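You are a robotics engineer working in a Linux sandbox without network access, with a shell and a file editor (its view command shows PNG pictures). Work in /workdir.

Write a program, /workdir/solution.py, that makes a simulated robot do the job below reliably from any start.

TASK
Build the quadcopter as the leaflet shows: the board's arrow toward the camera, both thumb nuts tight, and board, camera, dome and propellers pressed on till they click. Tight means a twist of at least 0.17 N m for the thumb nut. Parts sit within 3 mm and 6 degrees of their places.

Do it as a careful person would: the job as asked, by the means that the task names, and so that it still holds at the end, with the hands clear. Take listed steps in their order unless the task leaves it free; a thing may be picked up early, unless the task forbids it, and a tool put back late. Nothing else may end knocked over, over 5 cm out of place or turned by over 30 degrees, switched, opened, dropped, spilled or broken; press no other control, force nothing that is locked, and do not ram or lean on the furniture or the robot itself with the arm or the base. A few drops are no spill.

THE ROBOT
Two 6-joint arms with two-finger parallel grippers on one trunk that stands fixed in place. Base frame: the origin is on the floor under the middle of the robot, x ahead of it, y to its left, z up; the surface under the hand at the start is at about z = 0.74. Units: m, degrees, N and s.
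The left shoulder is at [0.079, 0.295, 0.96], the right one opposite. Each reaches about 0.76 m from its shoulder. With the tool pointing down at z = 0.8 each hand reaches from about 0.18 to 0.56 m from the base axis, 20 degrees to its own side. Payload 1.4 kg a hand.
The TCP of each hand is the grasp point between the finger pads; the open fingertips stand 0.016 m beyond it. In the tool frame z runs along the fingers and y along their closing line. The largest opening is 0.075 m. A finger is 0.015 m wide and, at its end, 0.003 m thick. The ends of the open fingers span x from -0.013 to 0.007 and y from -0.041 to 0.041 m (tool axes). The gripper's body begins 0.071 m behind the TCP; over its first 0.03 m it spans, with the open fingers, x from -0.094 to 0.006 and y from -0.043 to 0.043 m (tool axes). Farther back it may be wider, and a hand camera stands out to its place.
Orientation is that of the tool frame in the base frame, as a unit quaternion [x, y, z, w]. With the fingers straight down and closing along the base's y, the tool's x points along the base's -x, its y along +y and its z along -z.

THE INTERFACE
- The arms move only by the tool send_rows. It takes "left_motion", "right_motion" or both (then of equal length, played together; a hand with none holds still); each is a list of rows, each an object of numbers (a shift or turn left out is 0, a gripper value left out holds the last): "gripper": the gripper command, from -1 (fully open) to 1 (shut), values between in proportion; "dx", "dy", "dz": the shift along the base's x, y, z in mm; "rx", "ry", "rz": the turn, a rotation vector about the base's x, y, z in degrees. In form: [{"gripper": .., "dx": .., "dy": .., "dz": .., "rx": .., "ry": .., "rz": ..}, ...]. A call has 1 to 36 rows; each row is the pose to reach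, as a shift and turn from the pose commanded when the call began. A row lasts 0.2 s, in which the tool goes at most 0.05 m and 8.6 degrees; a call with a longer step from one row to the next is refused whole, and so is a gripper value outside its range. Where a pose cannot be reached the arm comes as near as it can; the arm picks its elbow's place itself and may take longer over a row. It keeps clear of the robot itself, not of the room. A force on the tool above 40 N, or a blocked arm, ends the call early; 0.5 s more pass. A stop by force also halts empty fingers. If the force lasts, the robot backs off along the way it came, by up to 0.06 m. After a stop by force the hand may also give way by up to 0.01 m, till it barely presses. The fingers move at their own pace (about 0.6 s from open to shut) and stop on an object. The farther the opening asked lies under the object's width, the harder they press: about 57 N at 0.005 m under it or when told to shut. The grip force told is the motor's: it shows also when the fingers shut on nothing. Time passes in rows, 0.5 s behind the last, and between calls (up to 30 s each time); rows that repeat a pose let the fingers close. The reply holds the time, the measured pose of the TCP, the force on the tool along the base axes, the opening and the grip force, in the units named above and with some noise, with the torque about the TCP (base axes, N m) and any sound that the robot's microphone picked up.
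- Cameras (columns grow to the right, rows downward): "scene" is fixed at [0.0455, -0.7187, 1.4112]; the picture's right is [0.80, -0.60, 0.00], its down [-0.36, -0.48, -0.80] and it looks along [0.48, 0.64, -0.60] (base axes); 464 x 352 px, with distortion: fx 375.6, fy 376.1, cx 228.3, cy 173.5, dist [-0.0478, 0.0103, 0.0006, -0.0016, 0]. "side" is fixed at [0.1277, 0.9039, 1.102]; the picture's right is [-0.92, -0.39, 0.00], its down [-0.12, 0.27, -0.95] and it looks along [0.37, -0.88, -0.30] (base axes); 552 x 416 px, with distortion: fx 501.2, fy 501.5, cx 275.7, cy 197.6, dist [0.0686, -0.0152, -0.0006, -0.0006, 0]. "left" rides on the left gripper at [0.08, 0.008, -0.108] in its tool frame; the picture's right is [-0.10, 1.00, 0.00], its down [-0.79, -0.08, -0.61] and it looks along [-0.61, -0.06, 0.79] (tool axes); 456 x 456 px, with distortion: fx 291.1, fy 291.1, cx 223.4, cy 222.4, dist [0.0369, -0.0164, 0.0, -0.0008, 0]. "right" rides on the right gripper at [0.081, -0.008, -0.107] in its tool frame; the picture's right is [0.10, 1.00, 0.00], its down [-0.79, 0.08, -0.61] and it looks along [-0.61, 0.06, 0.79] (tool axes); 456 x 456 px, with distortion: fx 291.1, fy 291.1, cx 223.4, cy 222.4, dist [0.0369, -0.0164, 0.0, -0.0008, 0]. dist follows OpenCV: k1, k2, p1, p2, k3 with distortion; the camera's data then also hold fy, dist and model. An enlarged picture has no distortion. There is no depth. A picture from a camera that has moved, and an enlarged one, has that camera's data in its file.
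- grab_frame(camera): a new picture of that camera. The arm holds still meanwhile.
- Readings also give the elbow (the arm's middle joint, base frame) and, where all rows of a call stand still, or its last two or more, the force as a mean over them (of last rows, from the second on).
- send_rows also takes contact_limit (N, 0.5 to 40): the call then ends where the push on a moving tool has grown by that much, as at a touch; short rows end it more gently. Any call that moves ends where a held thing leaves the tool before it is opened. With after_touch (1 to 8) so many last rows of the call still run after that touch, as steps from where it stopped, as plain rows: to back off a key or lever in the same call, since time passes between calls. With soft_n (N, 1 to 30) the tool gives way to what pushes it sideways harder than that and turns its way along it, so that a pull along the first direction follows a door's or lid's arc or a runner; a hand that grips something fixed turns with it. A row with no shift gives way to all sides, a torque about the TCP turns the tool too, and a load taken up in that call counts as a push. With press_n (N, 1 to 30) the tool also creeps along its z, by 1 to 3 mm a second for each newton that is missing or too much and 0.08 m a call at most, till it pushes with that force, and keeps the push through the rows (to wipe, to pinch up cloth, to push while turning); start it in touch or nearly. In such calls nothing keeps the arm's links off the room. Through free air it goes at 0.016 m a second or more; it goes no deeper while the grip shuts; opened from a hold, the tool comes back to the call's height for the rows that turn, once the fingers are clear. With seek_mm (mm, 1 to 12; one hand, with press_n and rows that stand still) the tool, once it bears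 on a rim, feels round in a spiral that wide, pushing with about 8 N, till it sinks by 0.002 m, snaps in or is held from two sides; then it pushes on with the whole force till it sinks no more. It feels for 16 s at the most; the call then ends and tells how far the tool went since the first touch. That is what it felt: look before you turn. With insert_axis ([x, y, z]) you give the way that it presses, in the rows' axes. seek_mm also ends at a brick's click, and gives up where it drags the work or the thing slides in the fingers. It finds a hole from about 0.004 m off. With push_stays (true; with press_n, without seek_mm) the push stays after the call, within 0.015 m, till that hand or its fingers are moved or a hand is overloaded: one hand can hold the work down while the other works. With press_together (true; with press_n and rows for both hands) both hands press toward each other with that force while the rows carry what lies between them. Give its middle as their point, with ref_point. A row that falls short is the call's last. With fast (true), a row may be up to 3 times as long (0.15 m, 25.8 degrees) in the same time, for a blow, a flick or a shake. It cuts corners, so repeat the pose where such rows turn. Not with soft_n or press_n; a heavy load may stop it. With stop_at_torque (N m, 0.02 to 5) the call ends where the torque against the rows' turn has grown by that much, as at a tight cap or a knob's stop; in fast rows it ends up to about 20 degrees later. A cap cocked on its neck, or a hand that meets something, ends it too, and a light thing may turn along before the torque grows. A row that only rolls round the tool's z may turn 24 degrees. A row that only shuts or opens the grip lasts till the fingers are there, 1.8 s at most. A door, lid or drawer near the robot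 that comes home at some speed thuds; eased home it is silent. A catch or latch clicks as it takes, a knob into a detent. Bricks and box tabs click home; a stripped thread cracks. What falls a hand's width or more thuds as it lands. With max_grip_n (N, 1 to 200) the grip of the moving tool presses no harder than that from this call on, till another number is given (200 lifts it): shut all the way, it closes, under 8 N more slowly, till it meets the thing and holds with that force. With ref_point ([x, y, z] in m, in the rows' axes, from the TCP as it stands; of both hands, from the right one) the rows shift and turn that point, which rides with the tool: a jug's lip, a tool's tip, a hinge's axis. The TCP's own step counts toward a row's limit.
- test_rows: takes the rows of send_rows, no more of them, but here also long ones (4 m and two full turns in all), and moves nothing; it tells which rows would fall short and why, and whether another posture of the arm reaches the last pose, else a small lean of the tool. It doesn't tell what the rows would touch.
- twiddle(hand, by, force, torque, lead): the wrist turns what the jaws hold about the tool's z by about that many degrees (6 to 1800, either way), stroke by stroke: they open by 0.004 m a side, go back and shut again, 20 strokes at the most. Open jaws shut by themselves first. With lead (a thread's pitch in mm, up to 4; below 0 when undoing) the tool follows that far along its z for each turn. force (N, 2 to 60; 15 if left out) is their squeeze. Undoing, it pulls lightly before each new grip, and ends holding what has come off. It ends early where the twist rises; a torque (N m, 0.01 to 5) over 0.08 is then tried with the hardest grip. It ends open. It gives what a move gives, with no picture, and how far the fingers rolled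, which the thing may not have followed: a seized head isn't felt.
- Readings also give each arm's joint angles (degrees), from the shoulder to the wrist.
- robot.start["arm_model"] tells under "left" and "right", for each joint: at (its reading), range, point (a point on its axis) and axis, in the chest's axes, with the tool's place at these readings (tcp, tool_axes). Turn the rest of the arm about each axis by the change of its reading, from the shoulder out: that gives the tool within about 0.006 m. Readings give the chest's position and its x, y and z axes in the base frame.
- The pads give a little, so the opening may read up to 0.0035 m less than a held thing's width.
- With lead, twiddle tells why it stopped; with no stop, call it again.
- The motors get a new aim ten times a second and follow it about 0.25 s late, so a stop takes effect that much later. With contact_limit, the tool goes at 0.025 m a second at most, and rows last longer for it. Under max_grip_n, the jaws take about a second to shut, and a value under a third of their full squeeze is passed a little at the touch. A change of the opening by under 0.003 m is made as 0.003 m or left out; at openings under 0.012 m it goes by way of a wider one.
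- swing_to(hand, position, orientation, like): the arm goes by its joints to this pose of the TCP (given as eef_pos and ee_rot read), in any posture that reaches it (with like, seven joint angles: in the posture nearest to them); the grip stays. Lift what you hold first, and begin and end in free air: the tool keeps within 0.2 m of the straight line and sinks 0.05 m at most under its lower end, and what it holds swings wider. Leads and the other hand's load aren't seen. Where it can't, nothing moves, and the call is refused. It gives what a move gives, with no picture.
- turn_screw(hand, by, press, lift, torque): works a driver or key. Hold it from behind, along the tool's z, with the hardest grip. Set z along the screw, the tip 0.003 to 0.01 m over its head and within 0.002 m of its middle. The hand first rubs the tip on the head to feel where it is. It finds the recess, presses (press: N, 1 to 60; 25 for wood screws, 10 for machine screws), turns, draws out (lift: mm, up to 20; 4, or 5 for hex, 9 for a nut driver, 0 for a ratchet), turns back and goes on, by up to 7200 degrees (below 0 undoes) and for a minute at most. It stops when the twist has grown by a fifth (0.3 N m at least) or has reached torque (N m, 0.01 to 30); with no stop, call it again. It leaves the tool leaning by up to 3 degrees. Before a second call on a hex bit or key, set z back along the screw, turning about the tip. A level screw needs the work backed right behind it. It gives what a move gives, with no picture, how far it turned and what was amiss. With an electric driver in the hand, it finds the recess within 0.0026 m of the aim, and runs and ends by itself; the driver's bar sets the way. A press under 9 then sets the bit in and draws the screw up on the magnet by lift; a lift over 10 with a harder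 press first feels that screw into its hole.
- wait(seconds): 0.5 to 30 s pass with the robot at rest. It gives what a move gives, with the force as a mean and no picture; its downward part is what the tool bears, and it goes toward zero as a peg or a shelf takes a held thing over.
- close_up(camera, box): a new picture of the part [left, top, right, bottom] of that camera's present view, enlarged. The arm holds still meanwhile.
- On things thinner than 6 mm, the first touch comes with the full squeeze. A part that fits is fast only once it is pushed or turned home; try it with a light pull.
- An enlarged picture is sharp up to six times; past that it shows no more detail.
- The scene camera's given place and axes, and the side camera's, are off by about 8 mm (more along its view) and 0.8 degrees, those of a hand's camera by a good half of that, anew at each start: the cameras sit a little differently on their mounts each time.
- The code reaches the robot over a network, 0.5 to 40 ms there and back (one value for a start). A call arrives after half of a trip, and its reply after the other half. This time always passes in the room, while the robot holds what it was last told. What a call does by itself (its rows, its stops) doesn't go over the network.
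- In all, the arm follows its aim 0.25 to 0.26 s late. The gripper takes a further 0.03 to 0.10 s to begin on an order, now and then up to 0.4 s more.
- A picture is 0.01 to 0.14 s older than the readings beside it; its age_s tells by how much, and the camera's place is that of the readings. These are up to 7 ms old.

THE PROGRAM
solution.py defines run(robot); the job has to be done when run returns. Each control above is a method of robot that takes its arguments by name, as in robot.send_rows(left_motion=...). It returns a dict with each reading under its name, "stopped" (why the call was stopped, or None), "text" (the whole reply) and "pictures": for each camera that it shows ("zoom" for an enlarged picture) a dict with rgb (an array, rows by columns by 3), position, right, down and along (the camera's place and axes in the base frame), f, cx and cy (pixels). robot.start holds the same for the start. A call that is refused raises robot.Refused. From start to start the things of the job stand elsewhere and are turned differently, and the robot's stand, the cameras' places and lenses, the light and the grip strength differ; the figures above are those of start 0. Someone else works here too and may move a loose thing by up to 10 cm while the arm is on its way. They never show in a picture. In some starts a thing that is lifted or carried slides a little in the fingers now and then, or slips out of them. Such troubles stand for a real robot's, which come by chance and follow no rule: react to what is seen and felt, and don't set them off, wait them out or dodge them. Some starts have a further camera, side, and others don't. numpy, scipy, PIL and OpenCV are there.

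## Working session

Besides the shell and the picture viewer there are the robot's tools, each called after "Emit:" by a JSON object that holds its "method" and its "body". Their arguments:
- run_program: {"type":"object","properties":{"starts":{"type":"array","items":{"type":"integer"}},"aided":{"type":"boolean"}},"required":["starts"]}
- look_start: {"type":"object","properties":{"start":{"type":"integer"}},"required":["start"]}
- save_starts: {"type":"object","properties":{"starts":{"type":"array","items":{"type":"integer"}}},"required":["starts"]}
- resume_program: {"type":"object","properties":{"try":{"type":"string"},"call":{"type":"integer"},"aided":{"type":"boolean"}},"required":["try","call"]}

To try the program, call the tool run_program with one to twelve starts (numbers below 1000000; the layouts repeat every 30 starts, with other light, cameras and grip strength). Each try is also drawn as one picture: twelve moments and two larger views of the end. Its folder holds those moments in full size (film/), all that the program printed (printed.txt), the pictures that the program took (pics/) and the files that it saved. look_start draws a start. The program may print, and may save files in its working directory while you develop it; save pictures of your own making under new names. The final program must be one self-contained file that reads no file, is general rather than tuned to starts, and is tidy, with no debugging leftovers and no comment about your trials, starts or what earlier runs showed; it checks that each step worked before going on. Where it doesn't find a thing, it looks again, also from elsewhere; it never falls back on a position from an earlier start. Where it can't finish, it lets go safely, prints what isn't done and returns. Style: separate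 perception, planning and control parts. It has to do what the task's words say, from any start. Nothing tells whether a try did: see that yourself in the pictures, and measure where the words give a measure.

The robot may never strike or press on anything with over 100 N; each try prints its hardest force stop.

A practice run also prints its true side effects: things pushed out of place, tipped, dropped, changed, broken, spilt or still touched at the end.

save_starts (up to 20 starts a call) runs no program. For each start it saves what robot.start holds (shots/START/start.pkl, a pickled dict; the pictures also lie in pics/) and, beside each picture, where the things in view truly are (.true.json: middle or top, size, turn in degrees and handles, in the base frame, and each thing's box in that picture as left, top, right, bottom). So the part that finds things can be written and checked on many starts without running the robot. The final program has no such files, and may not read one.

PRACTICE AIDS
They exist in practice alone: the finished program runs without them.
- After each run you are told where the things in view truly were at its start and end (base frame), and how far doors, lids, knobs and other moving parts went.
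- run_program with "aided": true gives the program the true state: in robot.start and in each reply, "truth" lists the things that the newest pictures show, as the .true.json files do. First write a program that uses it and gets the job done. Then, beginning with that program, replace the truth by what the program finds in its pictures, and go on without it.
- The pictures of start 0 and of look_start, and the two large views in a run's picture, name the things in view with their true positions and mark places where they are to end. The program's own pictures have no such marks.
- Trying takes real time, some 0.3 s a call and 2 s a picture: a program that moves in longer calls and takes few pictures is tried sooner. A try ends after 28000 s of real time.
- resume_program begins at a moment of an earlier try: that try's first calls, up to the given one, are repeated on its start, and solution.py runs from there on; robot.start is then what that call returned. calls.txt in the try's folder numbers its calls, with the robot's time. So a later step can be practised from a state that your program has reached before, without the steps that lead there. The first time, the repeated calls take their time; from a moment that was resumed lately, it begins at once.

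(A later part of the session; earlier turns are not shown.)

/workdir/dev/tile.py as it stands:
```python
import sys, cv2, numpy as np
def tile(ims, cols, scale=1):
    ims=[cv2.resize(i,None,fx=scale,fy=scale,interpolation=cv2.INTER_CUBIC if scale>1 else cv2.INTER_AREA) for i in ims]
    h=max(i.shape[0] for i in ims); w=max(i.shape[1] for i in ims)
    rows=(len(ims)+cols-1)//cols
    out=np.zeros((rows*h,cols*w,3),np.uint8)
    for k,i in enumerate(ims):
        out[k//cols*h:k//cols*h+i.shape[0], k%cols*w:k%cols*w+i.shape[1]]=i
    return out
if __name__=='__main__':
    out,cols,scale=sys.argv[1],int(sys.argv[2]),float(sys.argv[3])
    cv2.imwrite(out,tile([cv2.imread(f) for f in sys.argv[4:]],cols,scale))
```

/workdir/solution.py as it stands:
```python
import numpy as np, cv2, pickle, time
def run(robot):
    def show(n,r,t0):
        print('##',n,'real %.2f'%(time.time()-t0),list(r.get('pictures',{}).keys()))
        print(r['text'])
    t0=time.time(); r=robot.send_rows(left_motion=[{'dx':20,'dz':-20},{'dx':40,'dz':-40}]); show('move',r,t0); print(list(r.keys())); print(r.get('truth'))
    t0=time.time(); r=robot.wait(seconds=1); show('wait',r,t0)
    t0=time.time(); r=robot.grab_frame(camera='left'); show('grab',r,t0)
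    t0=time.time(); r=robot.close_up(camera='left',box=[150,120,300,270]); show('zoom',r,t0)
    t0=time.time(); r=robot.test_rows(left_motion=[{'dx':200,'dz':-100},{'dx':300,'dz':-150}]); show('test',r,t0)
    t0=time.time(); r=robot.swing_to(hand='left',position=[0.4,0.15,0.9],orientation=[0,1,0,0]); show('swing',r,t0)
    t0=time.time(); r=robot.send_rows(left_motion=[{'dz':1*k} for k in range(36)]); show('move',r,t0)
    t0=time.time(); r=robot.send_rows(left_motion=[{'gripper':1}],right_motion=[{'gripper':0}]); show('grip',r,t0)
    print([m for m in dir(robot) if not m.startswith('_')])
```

```bash
cd /workdir; cat > dev/base.py <<'E'
import numpy as np, cv2, pickle, time, math
from scipy.spatial.transform import Rotation as Rot
def pose(R=np.eye(3),p=(0,0,0)):
    T=np.eye(4); T[:3,:3]=R; T[:3,3]=p; return T
def inv(T):
    return pose(T[:3,:3].T,-T[:3,:3].T@T[:3,3])
def rotv(v): return Rot.from_rotvec(np.asarray(v,float)).as_matrix()
def rz(d): return rotv([0,0,np.radians(d)])
def ry(d): return rotv([0,np.radians(d),0])
def rx(d): return rotv([np.radians(d),0,0])
DOWN=np.diag([-1.,1,-1])
def tool(r,h): return pose(Rot.from_quat(r[h+'_ee_rot']).as_matrix(),r[h+'_eef_pos'])
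def campose(p):
    R=np.array([p['right'],p['down'],p['along']],float).T
    u,s,vt=np.linalg.svd(R); return pose(u@vt,p['position'])
def backproj(p,uv,z):
    T=campose(p); K=np.array([[p['f'],0,p['cx']],[0,p.get('fy',p['f']),p['cy']],[0,0,1]])
    n=cv2.undistortPoints(np.array(uv,float).reshape(-1,1,2),K,np.array(p.get('dist',np.zeros(5)),float)).reshape(-1,2)
    d=np.c_[n,np.ones(len(n))]@T[:3,:3].T
    return T[:3,3]+d*((z-T[2,3])/d[:,2])[:,None]
def project(p,P,T=None):
    T=campose(p) if T is None else T
    c=(np.atleast_2d(P)-T[:3,3])@T[:3,:3]
    x,y=c[:,0]/c[:,2],c[:,1]/c[:,2]
    if 'dist' in p:
        k1,k2,p1,p2,k3=p['dist']; r2=x*x+y*y; s=1+k1*r2+k2*r2*r2
        x,y=x*s+2*p1*x*y+p2*(r2+2*x*x),y*s+p1*(r2+2*y*y)+2*p2*x*y
    return np.c_[x*p['f']+p['cx'],y*p.get('fy',p['f'])+p['cy']]
E
python3 - <<'E'
import sys; sys.path.insert(0,'/workdir/dev')
from base import *
st=pickle.load(open('/workdir/shots/0/start.pkl','rb'))
for c,uv in (('left',[(116,119),(190,134),(213,279),(302,111),(370,90)]),('side',[(345,255),(314,268),(195,243),(285,305),(269,331),(232,205)]),('scene',[(133,181),(132,164),(203,145),(257,172)])):
    print(c);print(backproj(st['pictures'][c],uv,.748).round(3))
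for h in ('left','right'):
    print(inv(tool(st,h))@campose(st['pictures'][h]))
E
```

```text
left
[[0.344 0.101 0.748]
 [0.368 0.178 0.748]
 [0.612 0.175 0.748]
 [0.355 0.302 0.748]
 [0.341 0.37  0.748]]
side
[[ 0.332  0.121  0.748]
 [ 0.364  0.192  0.748]
 [ 0.599  0.176  0.748]
 [ 0.362  0.321  0.748]
 [ 0.356  0.39   0.748]
 [ 0.642 -0.048  0.748]]
scene
[[ 0.336  0.13   0.748]
 [ 0.371  0.21   0.748]
 [ 0.605  0.17   0.748]
 [ 0.651 -0.051  0.748]]
[[-9.81658121e-02 -7.86793037e-01 -6.09360477e-01  8.07839978e-02]
 [ 9.95169961e-01 -7.73210556e-02 -6.04830813e-02  8.40223998e-03]
 [ 4.71271937e-04 -6.12354613e-01  7.90583080e-01 -1.06751993e-01]
 [ 0.00000000e+00  0.00000000e+00  0.00000000e+00  1.00000000e+00]]
[[ 9.61147885e-02 -7.87227770e-01 -6.09125920e-01  8.14470268e-02]
 [ 9.95370172e-01  7.57640987e-02  5.91440784e-02 -8.30773393e-03]
 [-4.09984619e-04 -6.11990392e-01  7.90865091e-01 -1.07309521e-01]
 [ 0.00000000e+00  0.00000000e+00  0.00000000e+00  1.00000000e+00]]
```

```bash
cd /workdir; cat > dev/ex1.py <<'E'
def run(robot):
    st=robot.start
    TC={h:inv(tool(st,h))@campose(st['pictures'][h]) for h in ('left','right')}
    log=[]
    def goto(h,T):
        try:
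            r=robot.swing_to(hand=h,position=T[:3,3].tolist(),orientation=Rot.from_matrix(T[:3,:3]).as_quat().tolist())
            return r
        except robot.Refused as e:
            print('refused',str(e)[:100]); return None
    def look(name,h,P,az,tilt,v,d,size,zmin=0.83):
        R=rz(az)@ry(tilt)@DOWN
        Rc=R@TC[h][:3,:3]
        ray=np.array([0,(v-222.4)/291.1,1.]); ray/=np.linalg.norm(ray)
        while True:
            c=np.array(P)-d*(Rc@ray)
            T=pose(R,c-R@TC[h][:3,3])
            if T[2,3]>=zmin and c[2]>zmin: break
            d+=0.005
        r=goto(h,T)
        if r is None: print(name,az,tilt,v,'no'); return
        r=robot.wait(seconds=0.5)
        f=robot.grab_frame(camera=h)['pictures'][h]
        u=project(f,P)[0]; s=max(38,291*size/d/2+22)
        b=[u[0]-s,u[1]-s,u[0]+s,u[1]+s]
        try: z=robot.close_up(camera=h,box=[int(x) for x in b])['pictures']['zoom']
        except robot.Refused as e: print(e,b); z=None
        log.append(dict(name=name,h=h,r={k:v for k,v in r.items() if k!='pictures'},full=f,zoom=z,cmd=T,P=P))
        print(len(log)-1,name,az,tilt,v,round(d,3),np.round(b),r['stopped'])
    L=[('battery',(.295,.305,.755),.085),('board',(.372,.31,.745),.05),('blue',(.364,.382,.748),.1),('orange',(.442,.426,.748),.1),('white',(.481,.264,.765),.11),('red',(.459,.146,.765),.11),('cam',(.372,.19,.75),.04),('nut',(.345,.115,.748),.03),('dome',(.612,.175,.745),.04),('guard',(.621,.267,.754),.12),('hub',(.515,.034,.755),.15)]
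    for name,P,size in L:
        a0=np.degrees(np.arctan2(P[1]-.3,P[0]-.06))
        far=np.hypot(P[1]-.3,P[0]-.06)>.5
        for az,tilt,v in ((0,0,90),(-80,0,230),(0,-25,200),(80,0,230)):
            if far and abs(az)>50:
                R=None
            look(name,'left',P,a0+az*(.6 if far else 1),tilt if not far else min(tilt,-20 if v>100 else -8),v,.19,size)
    goto('left',pose(DOWN,[.3,.3,.95]))
    for name,P,size in [('plate',(.49,-.1,.748),.13),('hub',(.515,.034,.755),.15),('guard',(.454,-.354,.754),.12)]:
        a0=np.degrees(np.arctan2(P[1]+.3,P[0]-.06))
        for az,tilt,v in ((0,0,90),(-80,0,230),(0,-25,200),(80,0,230),(-40,0,150),(40,0,150)):
            look(name,'right',P,a0+az,tilt,v,.19,size)
    pickle.dump(log,open('log.pkl','wb'))
E
cat dev/base.py dev/ex1.py > solution.py
```

```text
(no output)
```

Emit:
{"method": "run_program", "body": {"starts": [0], "aided": true}}

```text
start 0: the program ran to its end; ended at 123 s after 216 calls; force stops 0; side effects: none; picture: runs/006_start0/film.png
truly, at the start (base frame, m): quadcopter hub middle [0.515, 0.034, 0.773], turned 179.0 degrees; motor arm middle [0.477, -0.193, 0.765], turned -165.0 degrees; rotor guard middle [0.454, -0.354, 0.754], turned 132.0 degrees; motor arm middle [0.459, 0.146, 0.765], turned -178.0 degrees; rotor guard middle [0.621, 0.267, 0.754], turned 89.0 degrees; motor arm middle [0.481, 0.264, 0.765], turned 92.0 degrees; rotor guard middle [0.596, 0.393, 0.754], turned -78.0 degrees; motor arm middle [0.634, -0.167, 0.765], turned -113.0 degrees; rotor guard middle [0.678, -0.345, 0.754], turned -71.0 degrees; top plate middle [0.49, -0.1, 0.748], turned 0.0 degrees; flight battery middle [0.295, 0.305, 0.755], turned 24.0 degrees; kit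 propeller middle [0.295, -0.302, 0.748], turned -96.0 degrees; kit propeller middle [0.364, 0.382, 0.748], turned 175.0 degrees; kit propeller middle [0.442, 0.426, 0.748], turned 1.0 degrees; kit propeller middle [0.374, 0.022, 0.748], turned 3.0 degrees; control board middle [0.372, 0.31, 0.745], turned 150.0 degrees
truly, at the end (base frame, m): quadcopter hub middle [0.515, 0.034, 0.773], turned 179.0 degrees; motor arm middle [0.477, -0.193, 0.765], turned -165.0 degrees; rotor guard middle [0.454, -0.354, 0.754], turned 132.0 degrees; motor arm middle [0.459, 0.146, 0.765], turned -178.0 degrees; rotor guard middle [0.621, 0.267, 0.754], turned 89.0 degrees; motor arm middle [0.481, 0.264, 0.765], turned 92.0 degrees; rotor guard middle [0.596, 0.393, 0.754], turned -78.0 degrees; motor arm middle [0.634, -0.167, 0.765], turned -113.0 degrees; rotor guard middle [0.678, -0.345, 0.754], turned -71.0 degrees; top plate middle [0.49, -0.1, 0.748], turned 0.0 degrees; flight battery middle [0.295, 0.305, 0.755], turned 24.0 degrees; kit propeller middle [0.295, -0.302, 0.748], turned -96.0 degrees; kit propeller middle [0.364, 0.382, 0.748], turned 175.0 degrees; kit propeller middle [0.442, 0.426, 0.748], turned 1.0 degrees; kit propeller middle [0.374, 0.022, 0.748], turned 3.0 degrees; control board middle [0.372, 0.31, 0.745], turned 150.0 degrees
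95 [180.  42. 269. 131.] None
28 nut -112.98852161363456 0 230 0.245 [187. 189. 266. 269.] None
29 nut -32.98852161363456 -25 200 0.28 [186. 163. 262. 239.] None
30 nut 47.01147838636544 0 230 0.245 [182. 189. 262. 268.] None
refused it found no way there; nothing moved
dome -12.759395074763168 -8 90 no
31 dome -60.75939507476317 -20 230 0.31 [182. 188. 264. 269.] None
32 dome -12.759395074763168 -25 200 0.285 [183. 158. 267. 243.] None
33 dome 35.24060492523683 -20 230 0.31 [184. 188. 266. 269.] None
refused it found no way there; nothing moved
guard -3.366460663429799 -8 90 no
34 guard -51.3664606634298 -20 230 0.295 [141. 147. 304. 309.] None
35 guard -3.366460663429799 -25 200 0.265 [137. 113. 313. 289.] None
36 guard 44.6335393365702 -20 230 0.295 [143. 147. 305. 310.] None
refused it found no way there; nothing moved
hub -30.311213226681623 -8 90 no
37 hub -78.31121322668162 -20 230 0.29 [129. 136. 324. 330.] None
38 hub -30.311213226681623 -25 200 0.265 [121.  98. 330. 306.] None
refused it found no way there; nothing moved
hub 17.688786773318377 -20 230 no
refused it found no way there; nothing moved
plate 24.94390526342458 0 90 no
39 plate -55.05609473657542 0 230 0.245 [128. 133. 326. 332.] None
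40 plate 24.94390526342458 -25 200 0.28 [134. 111. 313. 290.] None
41 plate 104.94390526342458 0 230 0.245 [123. 128. 322. 326.] None
42 plate -15.056094736575421 0 150 0.21 [111.  34. 336. 258.] None
43 plate 64.94390526342458 0 150 0.21 [112.  37. 336. 261.] None
refused it found no way there; nothing moved
hub 36.28112403860752 0 90 no
refused it found no way there; nothing moved
hub -43.71887596139248 0 230 no
44 hub 36.28112403860752 -25 200 0.265 [120.  99. 329. 308.] None
refused it found no way there; nothing moved
hub 116.28112403860752 0 230 no
refused it found no way there; nothing moved
hub -3.7188759613924773 0 150 no
refused it found no way there; nothing moved
hub 76.28112403860752 0 150 no
-27 is not a number from 0 to 456 [np.float64(112.27910909292729), np.float64(-27.679100208141307), np.float64(340.0685827771378), np.float64(200.1103734760692)]
45 guard -7.804098591943904 0 90 0.19 [112. -28. 340. 200.] None
46 guard -87.8040985919439 0 230 0.24 [129. 135. 318. 324.] None
47 guard -7.804098591943904 -25 200 0.265 [136. 112. 311. 288.] None
48 guard 72.1959014080561 0 230 0.24 [127. 133. 317. 322.] None
49 guard -47.804098591943905 0 150 0.205 [115.  41. 330. 255.] None
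50 guard 32.195901408056095 0 150 0.205 [117.  42. 331. 257.] None
```

```bash
cd /workdir; cat > dev/showlog.py <<'E'
import sys,pickle,cv2; sys.path.insert(0,'/workdir/dev')
from tile import tile
log=pickle.load(open(sys.argv[1],'rb')); key=sys.argv[2]; cols=int(sys.argv[3]); sc=float(sys.argv[4])
idx=eval(sys.argv[5])
ims=[]
for i in idx:
    p=log[i][key] or log[i]['full']
    im=p['rgb'][:,:,::-1].copy(); cv2.putText(im,str(i),(4,18),0,.6,(255,0,255),2); ims.append(im)
cv2.imwrite('/workdir/v/a.png',tile(ims,cols,sc))
E
python3 dev/showlog.py runs/006_start0/log.pkl zoom 4 1.05 "range(0,16)"
```

```text
(no output)
```

View /workdir/v/a.png

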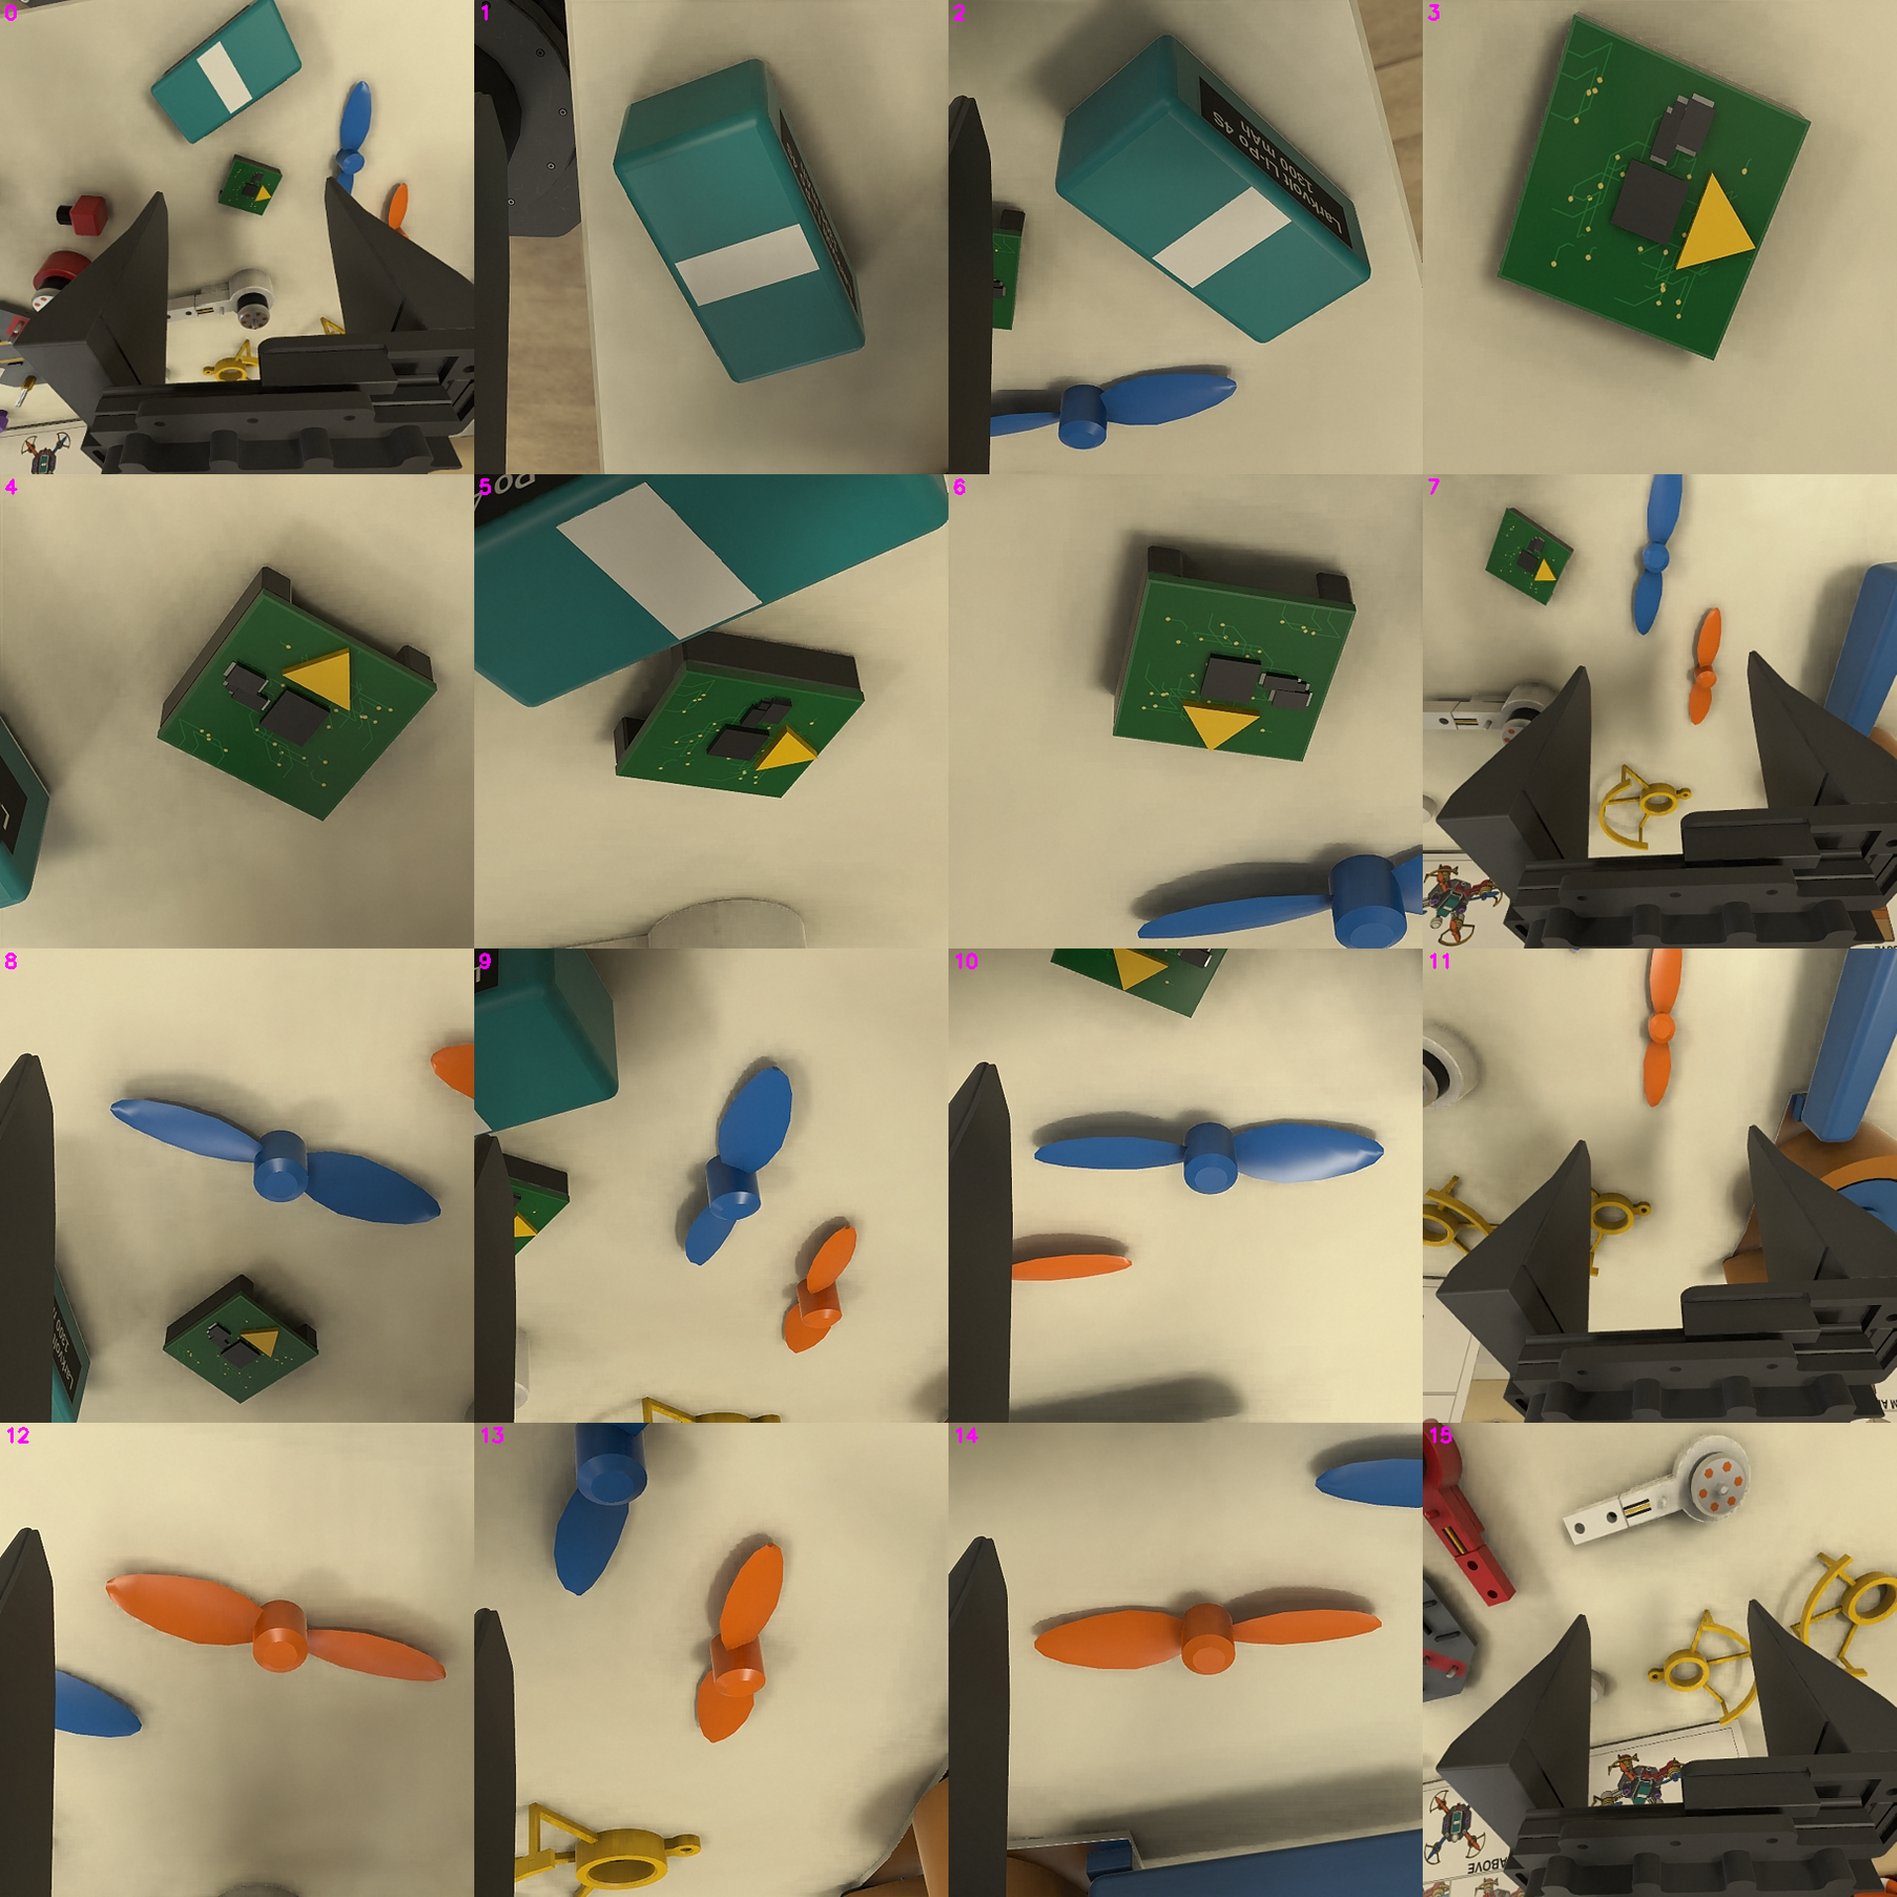

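```bash
cd /workdir; python3 dev/showlog.py runs/006_start0/log.pkl zoom 4 1.05 "[16,17,18,20,21,22,23,24,25,26,27,28,29,31,32,33]"; cp v/a.png v/b.png;  python3 dev/showlog.py runs/006_start0/log.pkl zoom 4 1.05 "[34,35,36,37,38,39,40,41,42,43,44,46,47,48,49,50]"
```

```text
(no output)
```

View /workdir/v/b.png

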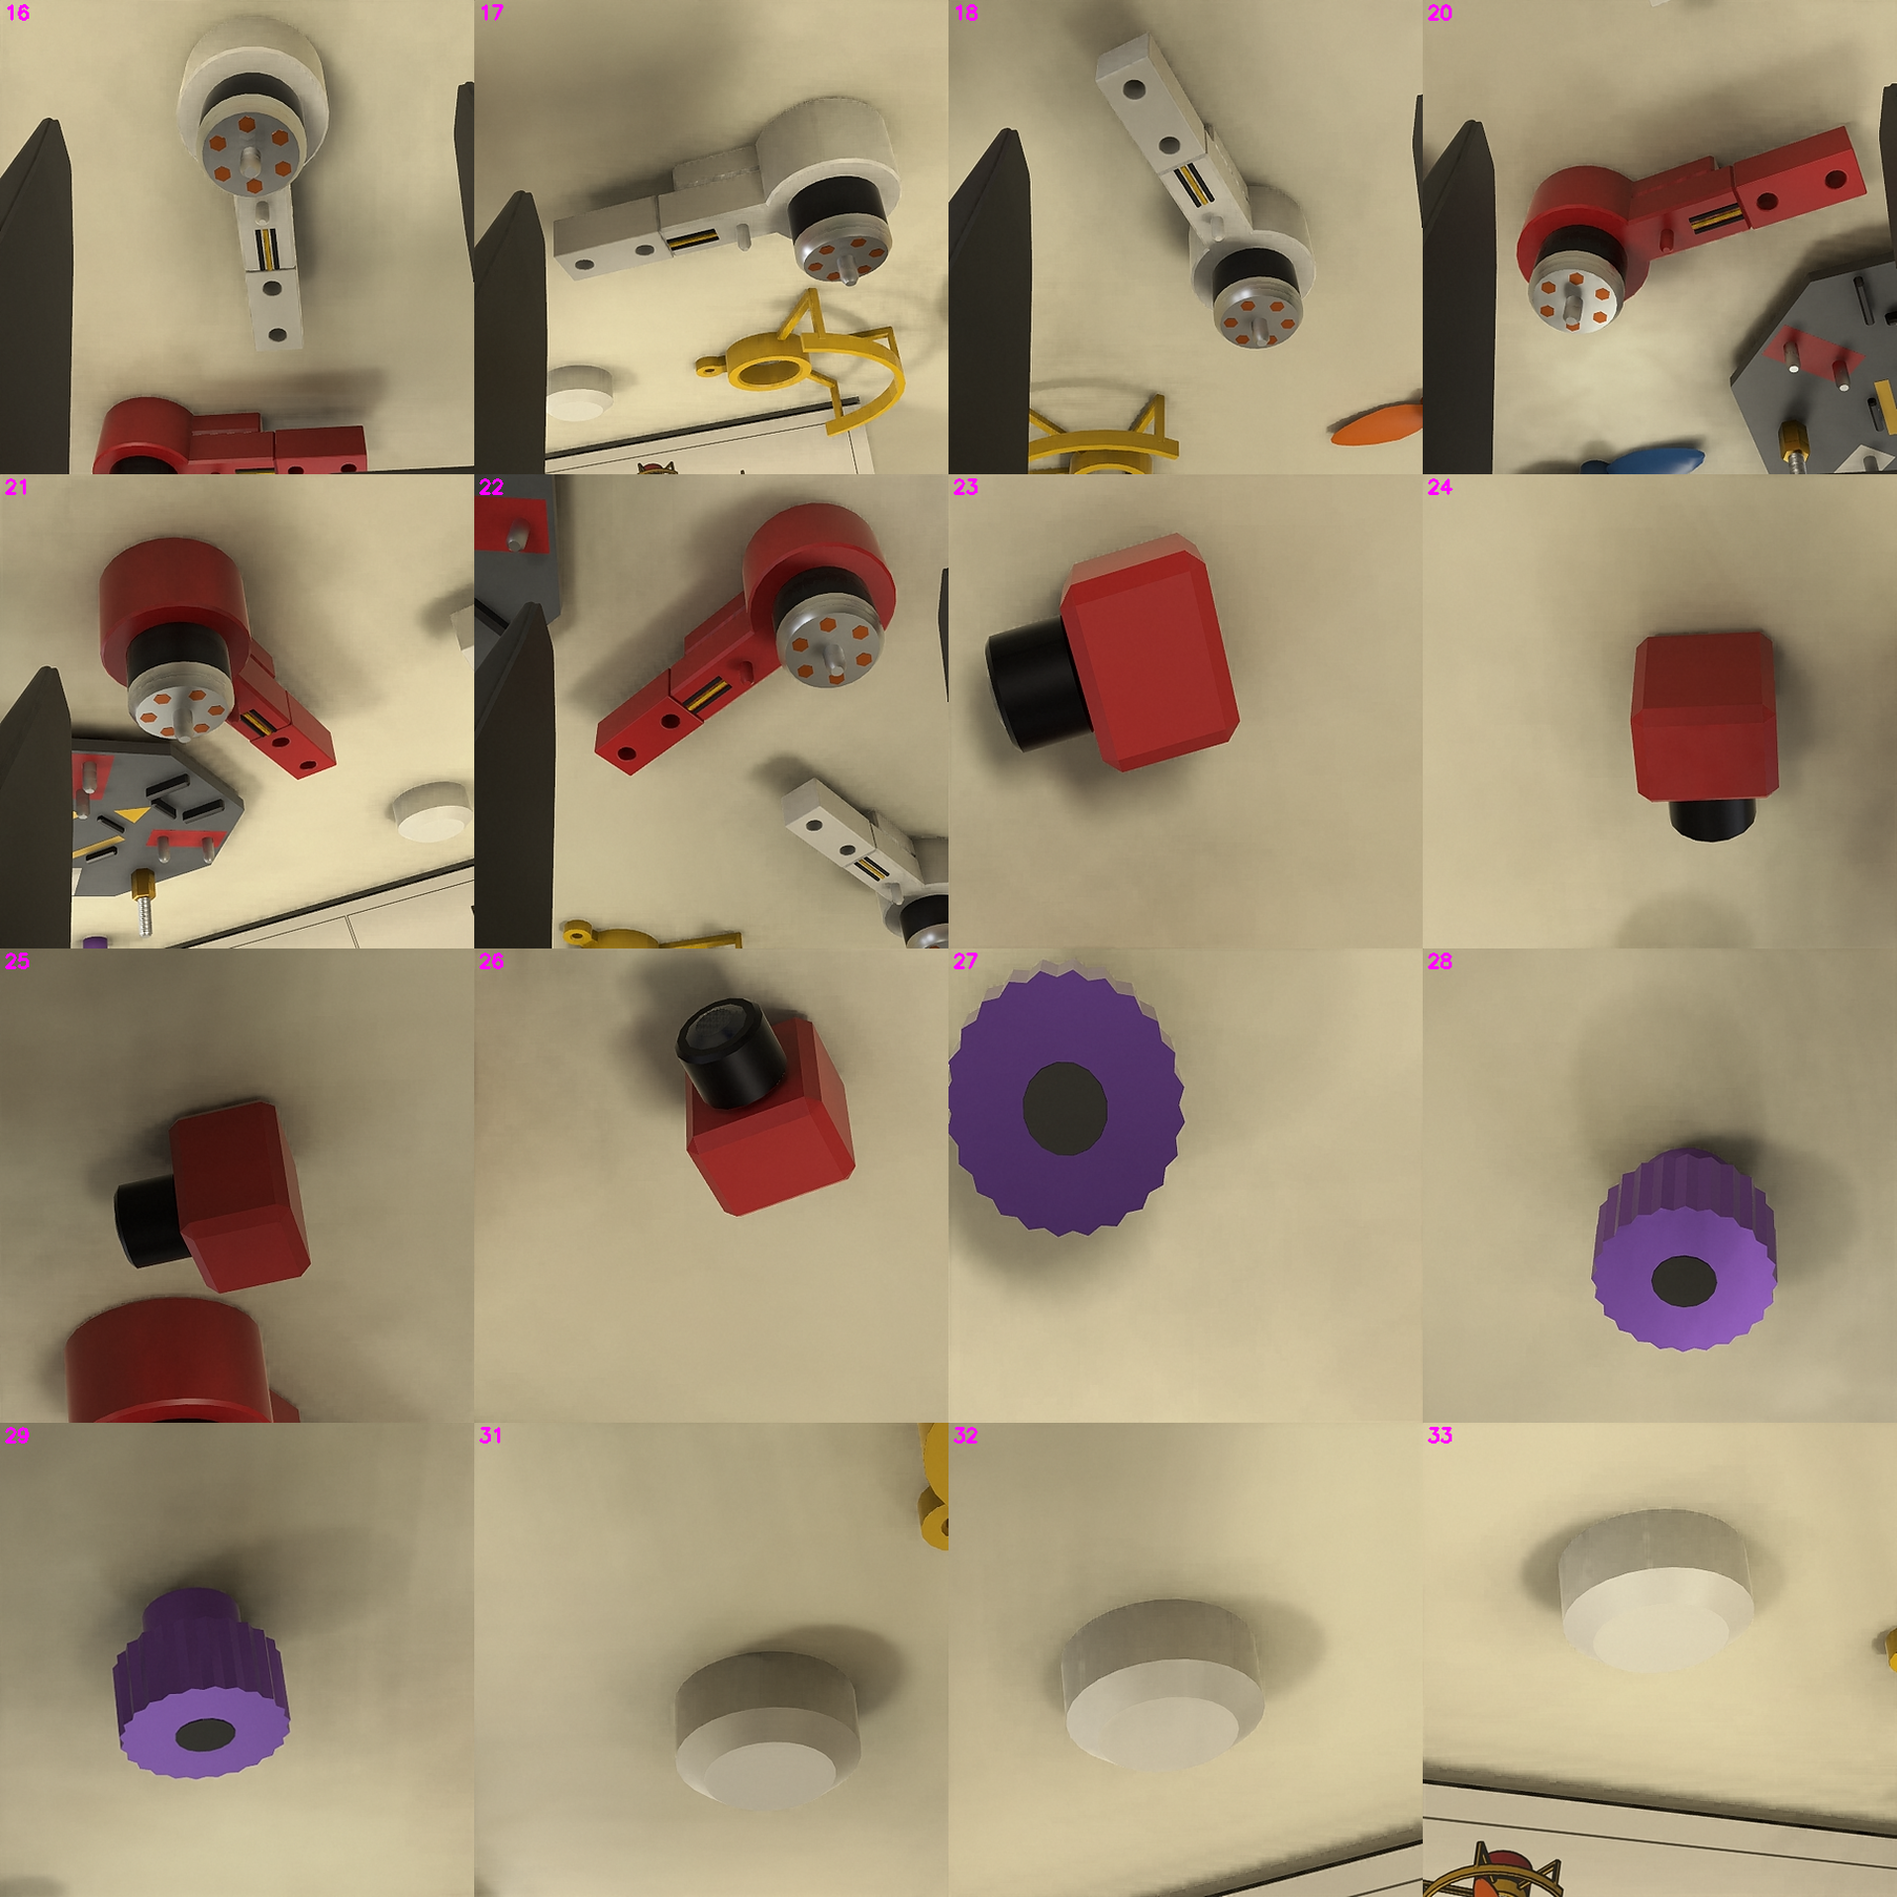

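View /workdir/v/a.png

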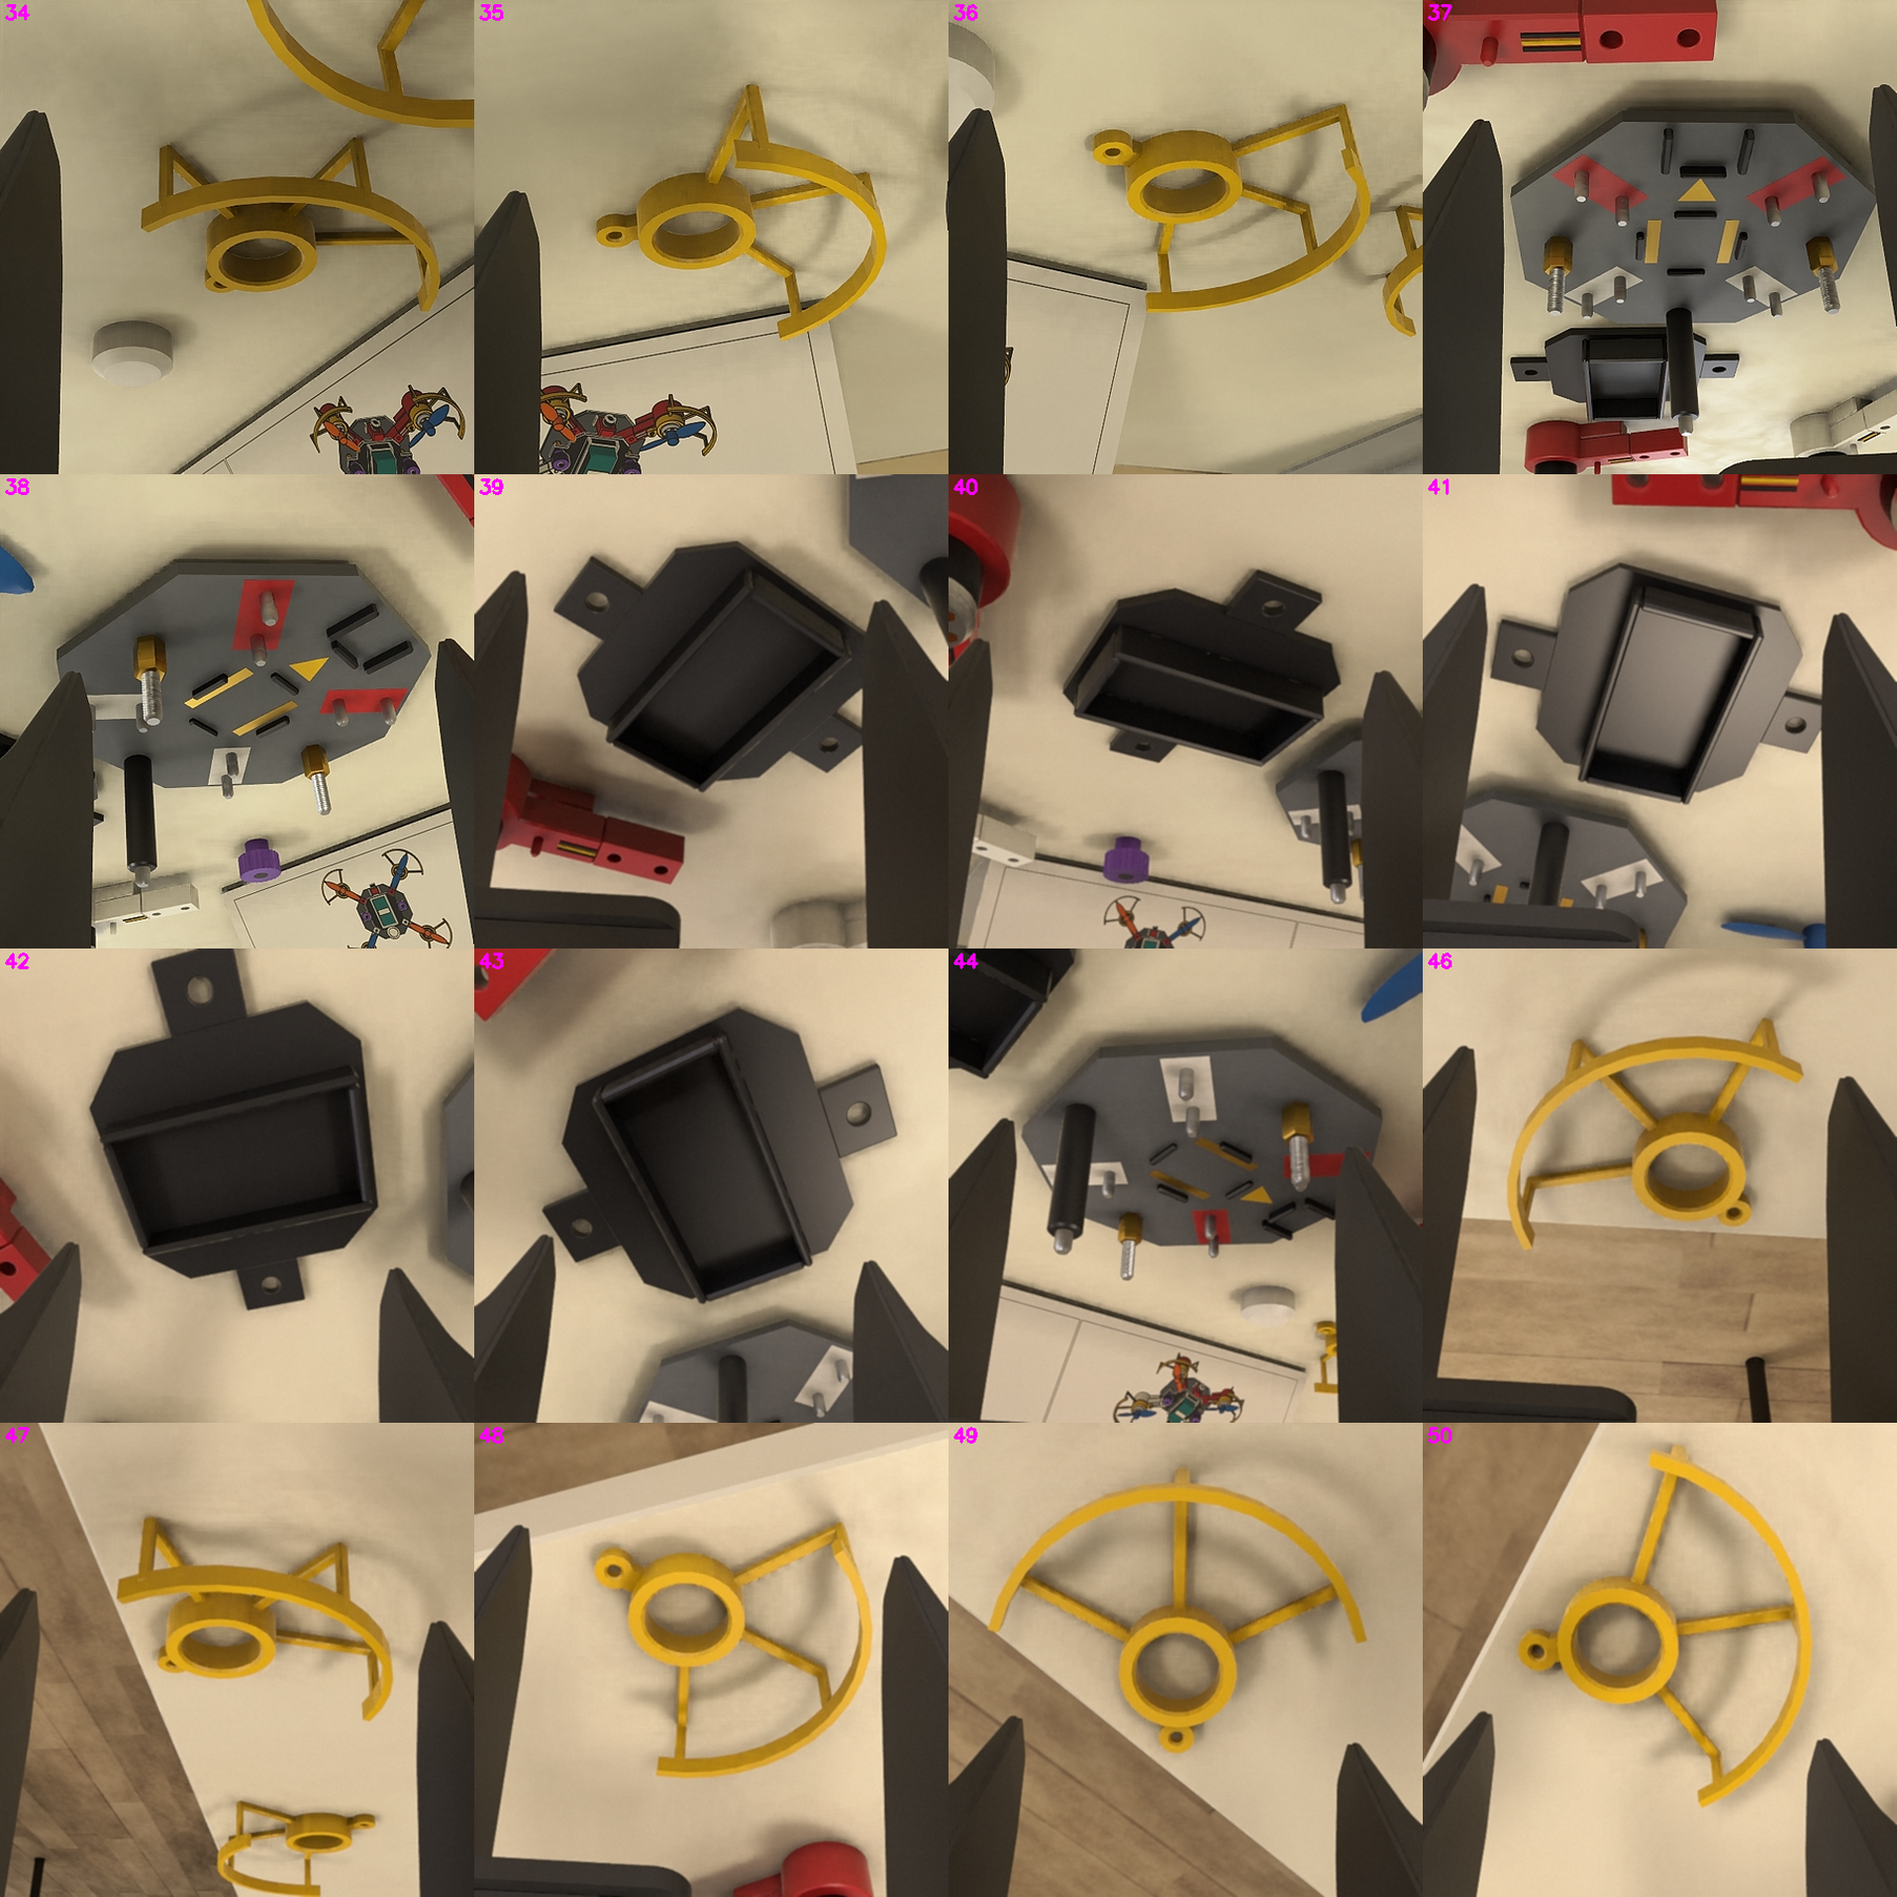

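```bash
cd /workdir
cat > dev/rect.py <<'E'
import sys; sys.path.insert(0,'/workdir/dev')
from base import *
from tile import tile
def rect(p,T,z,half,ppm,Tc=None,step=10):
    n=int(2*half*ppm); g=(np.arange(n)+.5)/ppm-half
    X,Y=np.meshgrid(g,-g); P=np.c_[X.ravel(),Y.ravel(),np.full(X.size,z)]/1000
    uv=project(p,P@T[:3,:3].T+T[:3,3],Tc).astype(np.float32)
    im=cv2.remap(p['rgb'][:,:,::-1],uv[:,0].reshape(n,n),uv[:,1].reshape(n,n),cv2.INTER_CUBIC)
    o=im.copy()
    for k in range(-200,201,step):
        a=int((k+half)*ppm); b=int((half-k)*ppm)
        cv2.line(o,(a,0),(a,n),(255,255,0),1); cv2.line(o,(0,b),(n,b),(255,255,0),1)
    im=cv2.addWeighted(im,.75,o,.25,0)
    for k in range(-200,201,step):
        a=int((k+half)*ppm); b=int((half-k)*ppm)
        cv2.putText(im,str(k),(a-8,12),0,.38,(255,0,0),1); cv2.putText(im,str(k),(0,b+4),0,.38,(255,0,0),1)
    return im
E
python3 - <<'E'
import sys; sys.path.insert(0,'/workdir/dev')
from rect import *
log=pickle.load(open('/workdir/runs/006_start0/log.pkl','rb'))
def pnp(i,P,uv,org):
    p=log[i]['zoom']; uv=(np.array(uv,float)-org)/1.05
    K=np.array([[p['f'],0,p['cx']],[0,p['f'],p['cy']],[0,0,1]])
    ok,r,t=cv2.solvePnP(np.array(P,float)/1000,uv,K,None,flags=cv2.SOLVEPNP_SQPNP)
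    T=inv(pose(cv2.Rodrigues(r)[0],t.ravel()))
    print(i,np.abs(project(p,np.array(P)/1000,T)-uv).max(), T[:3,3], np.degrees(np.arccos(-T[2,2])), np.degrees(np.arccos(-p['along'][2])))
    return p,T
a=68; b=28.17
# picture 37: front (-y) at the top; image is upside down
p,T=pnp(37,[(b,-a,0),(-b,-a,0),(a,-b,0),(a,b,0),(b,a,0),(-b,a,0)],[(1637,122),(1813,124),(1526,193),(1541,278),(1619,325),(1775,325)],(1437,0))
p,T=pnp(37,[(-b,-a,0),(b,-a,0),(-a,-b,0),(-a,b,0),(-b,a,0),(b,a,0)],[(1637,122),(1813,124),(1526,193),(1541,278),(1619,325),(1775,325)],(1437,0)) if T[2,3]<0 else (p,T)
ims=[rect(p,np.eye(4),0,75,6,T)]
ims.append(rect(log[49]['zoom'],pose(rz(132),(.454,-.354,.74)),8,75,6))
ims.append(rect(log[42]['zoom'],pose(rz(0),(.49,-.1,.74)),2,75,6))
ims.append(rect(log[20]['zoom'],pose(rz(-178),(.459,.146,.74)),20,75,6))
cv2.imwrite('/workdir/v/a.png',tile(ims,2))
E
```

```text
37 17.161761620701498 [ 0.02078328 -0.22643577  0.14678745] 54.76652315700185 57.29593651956106
```

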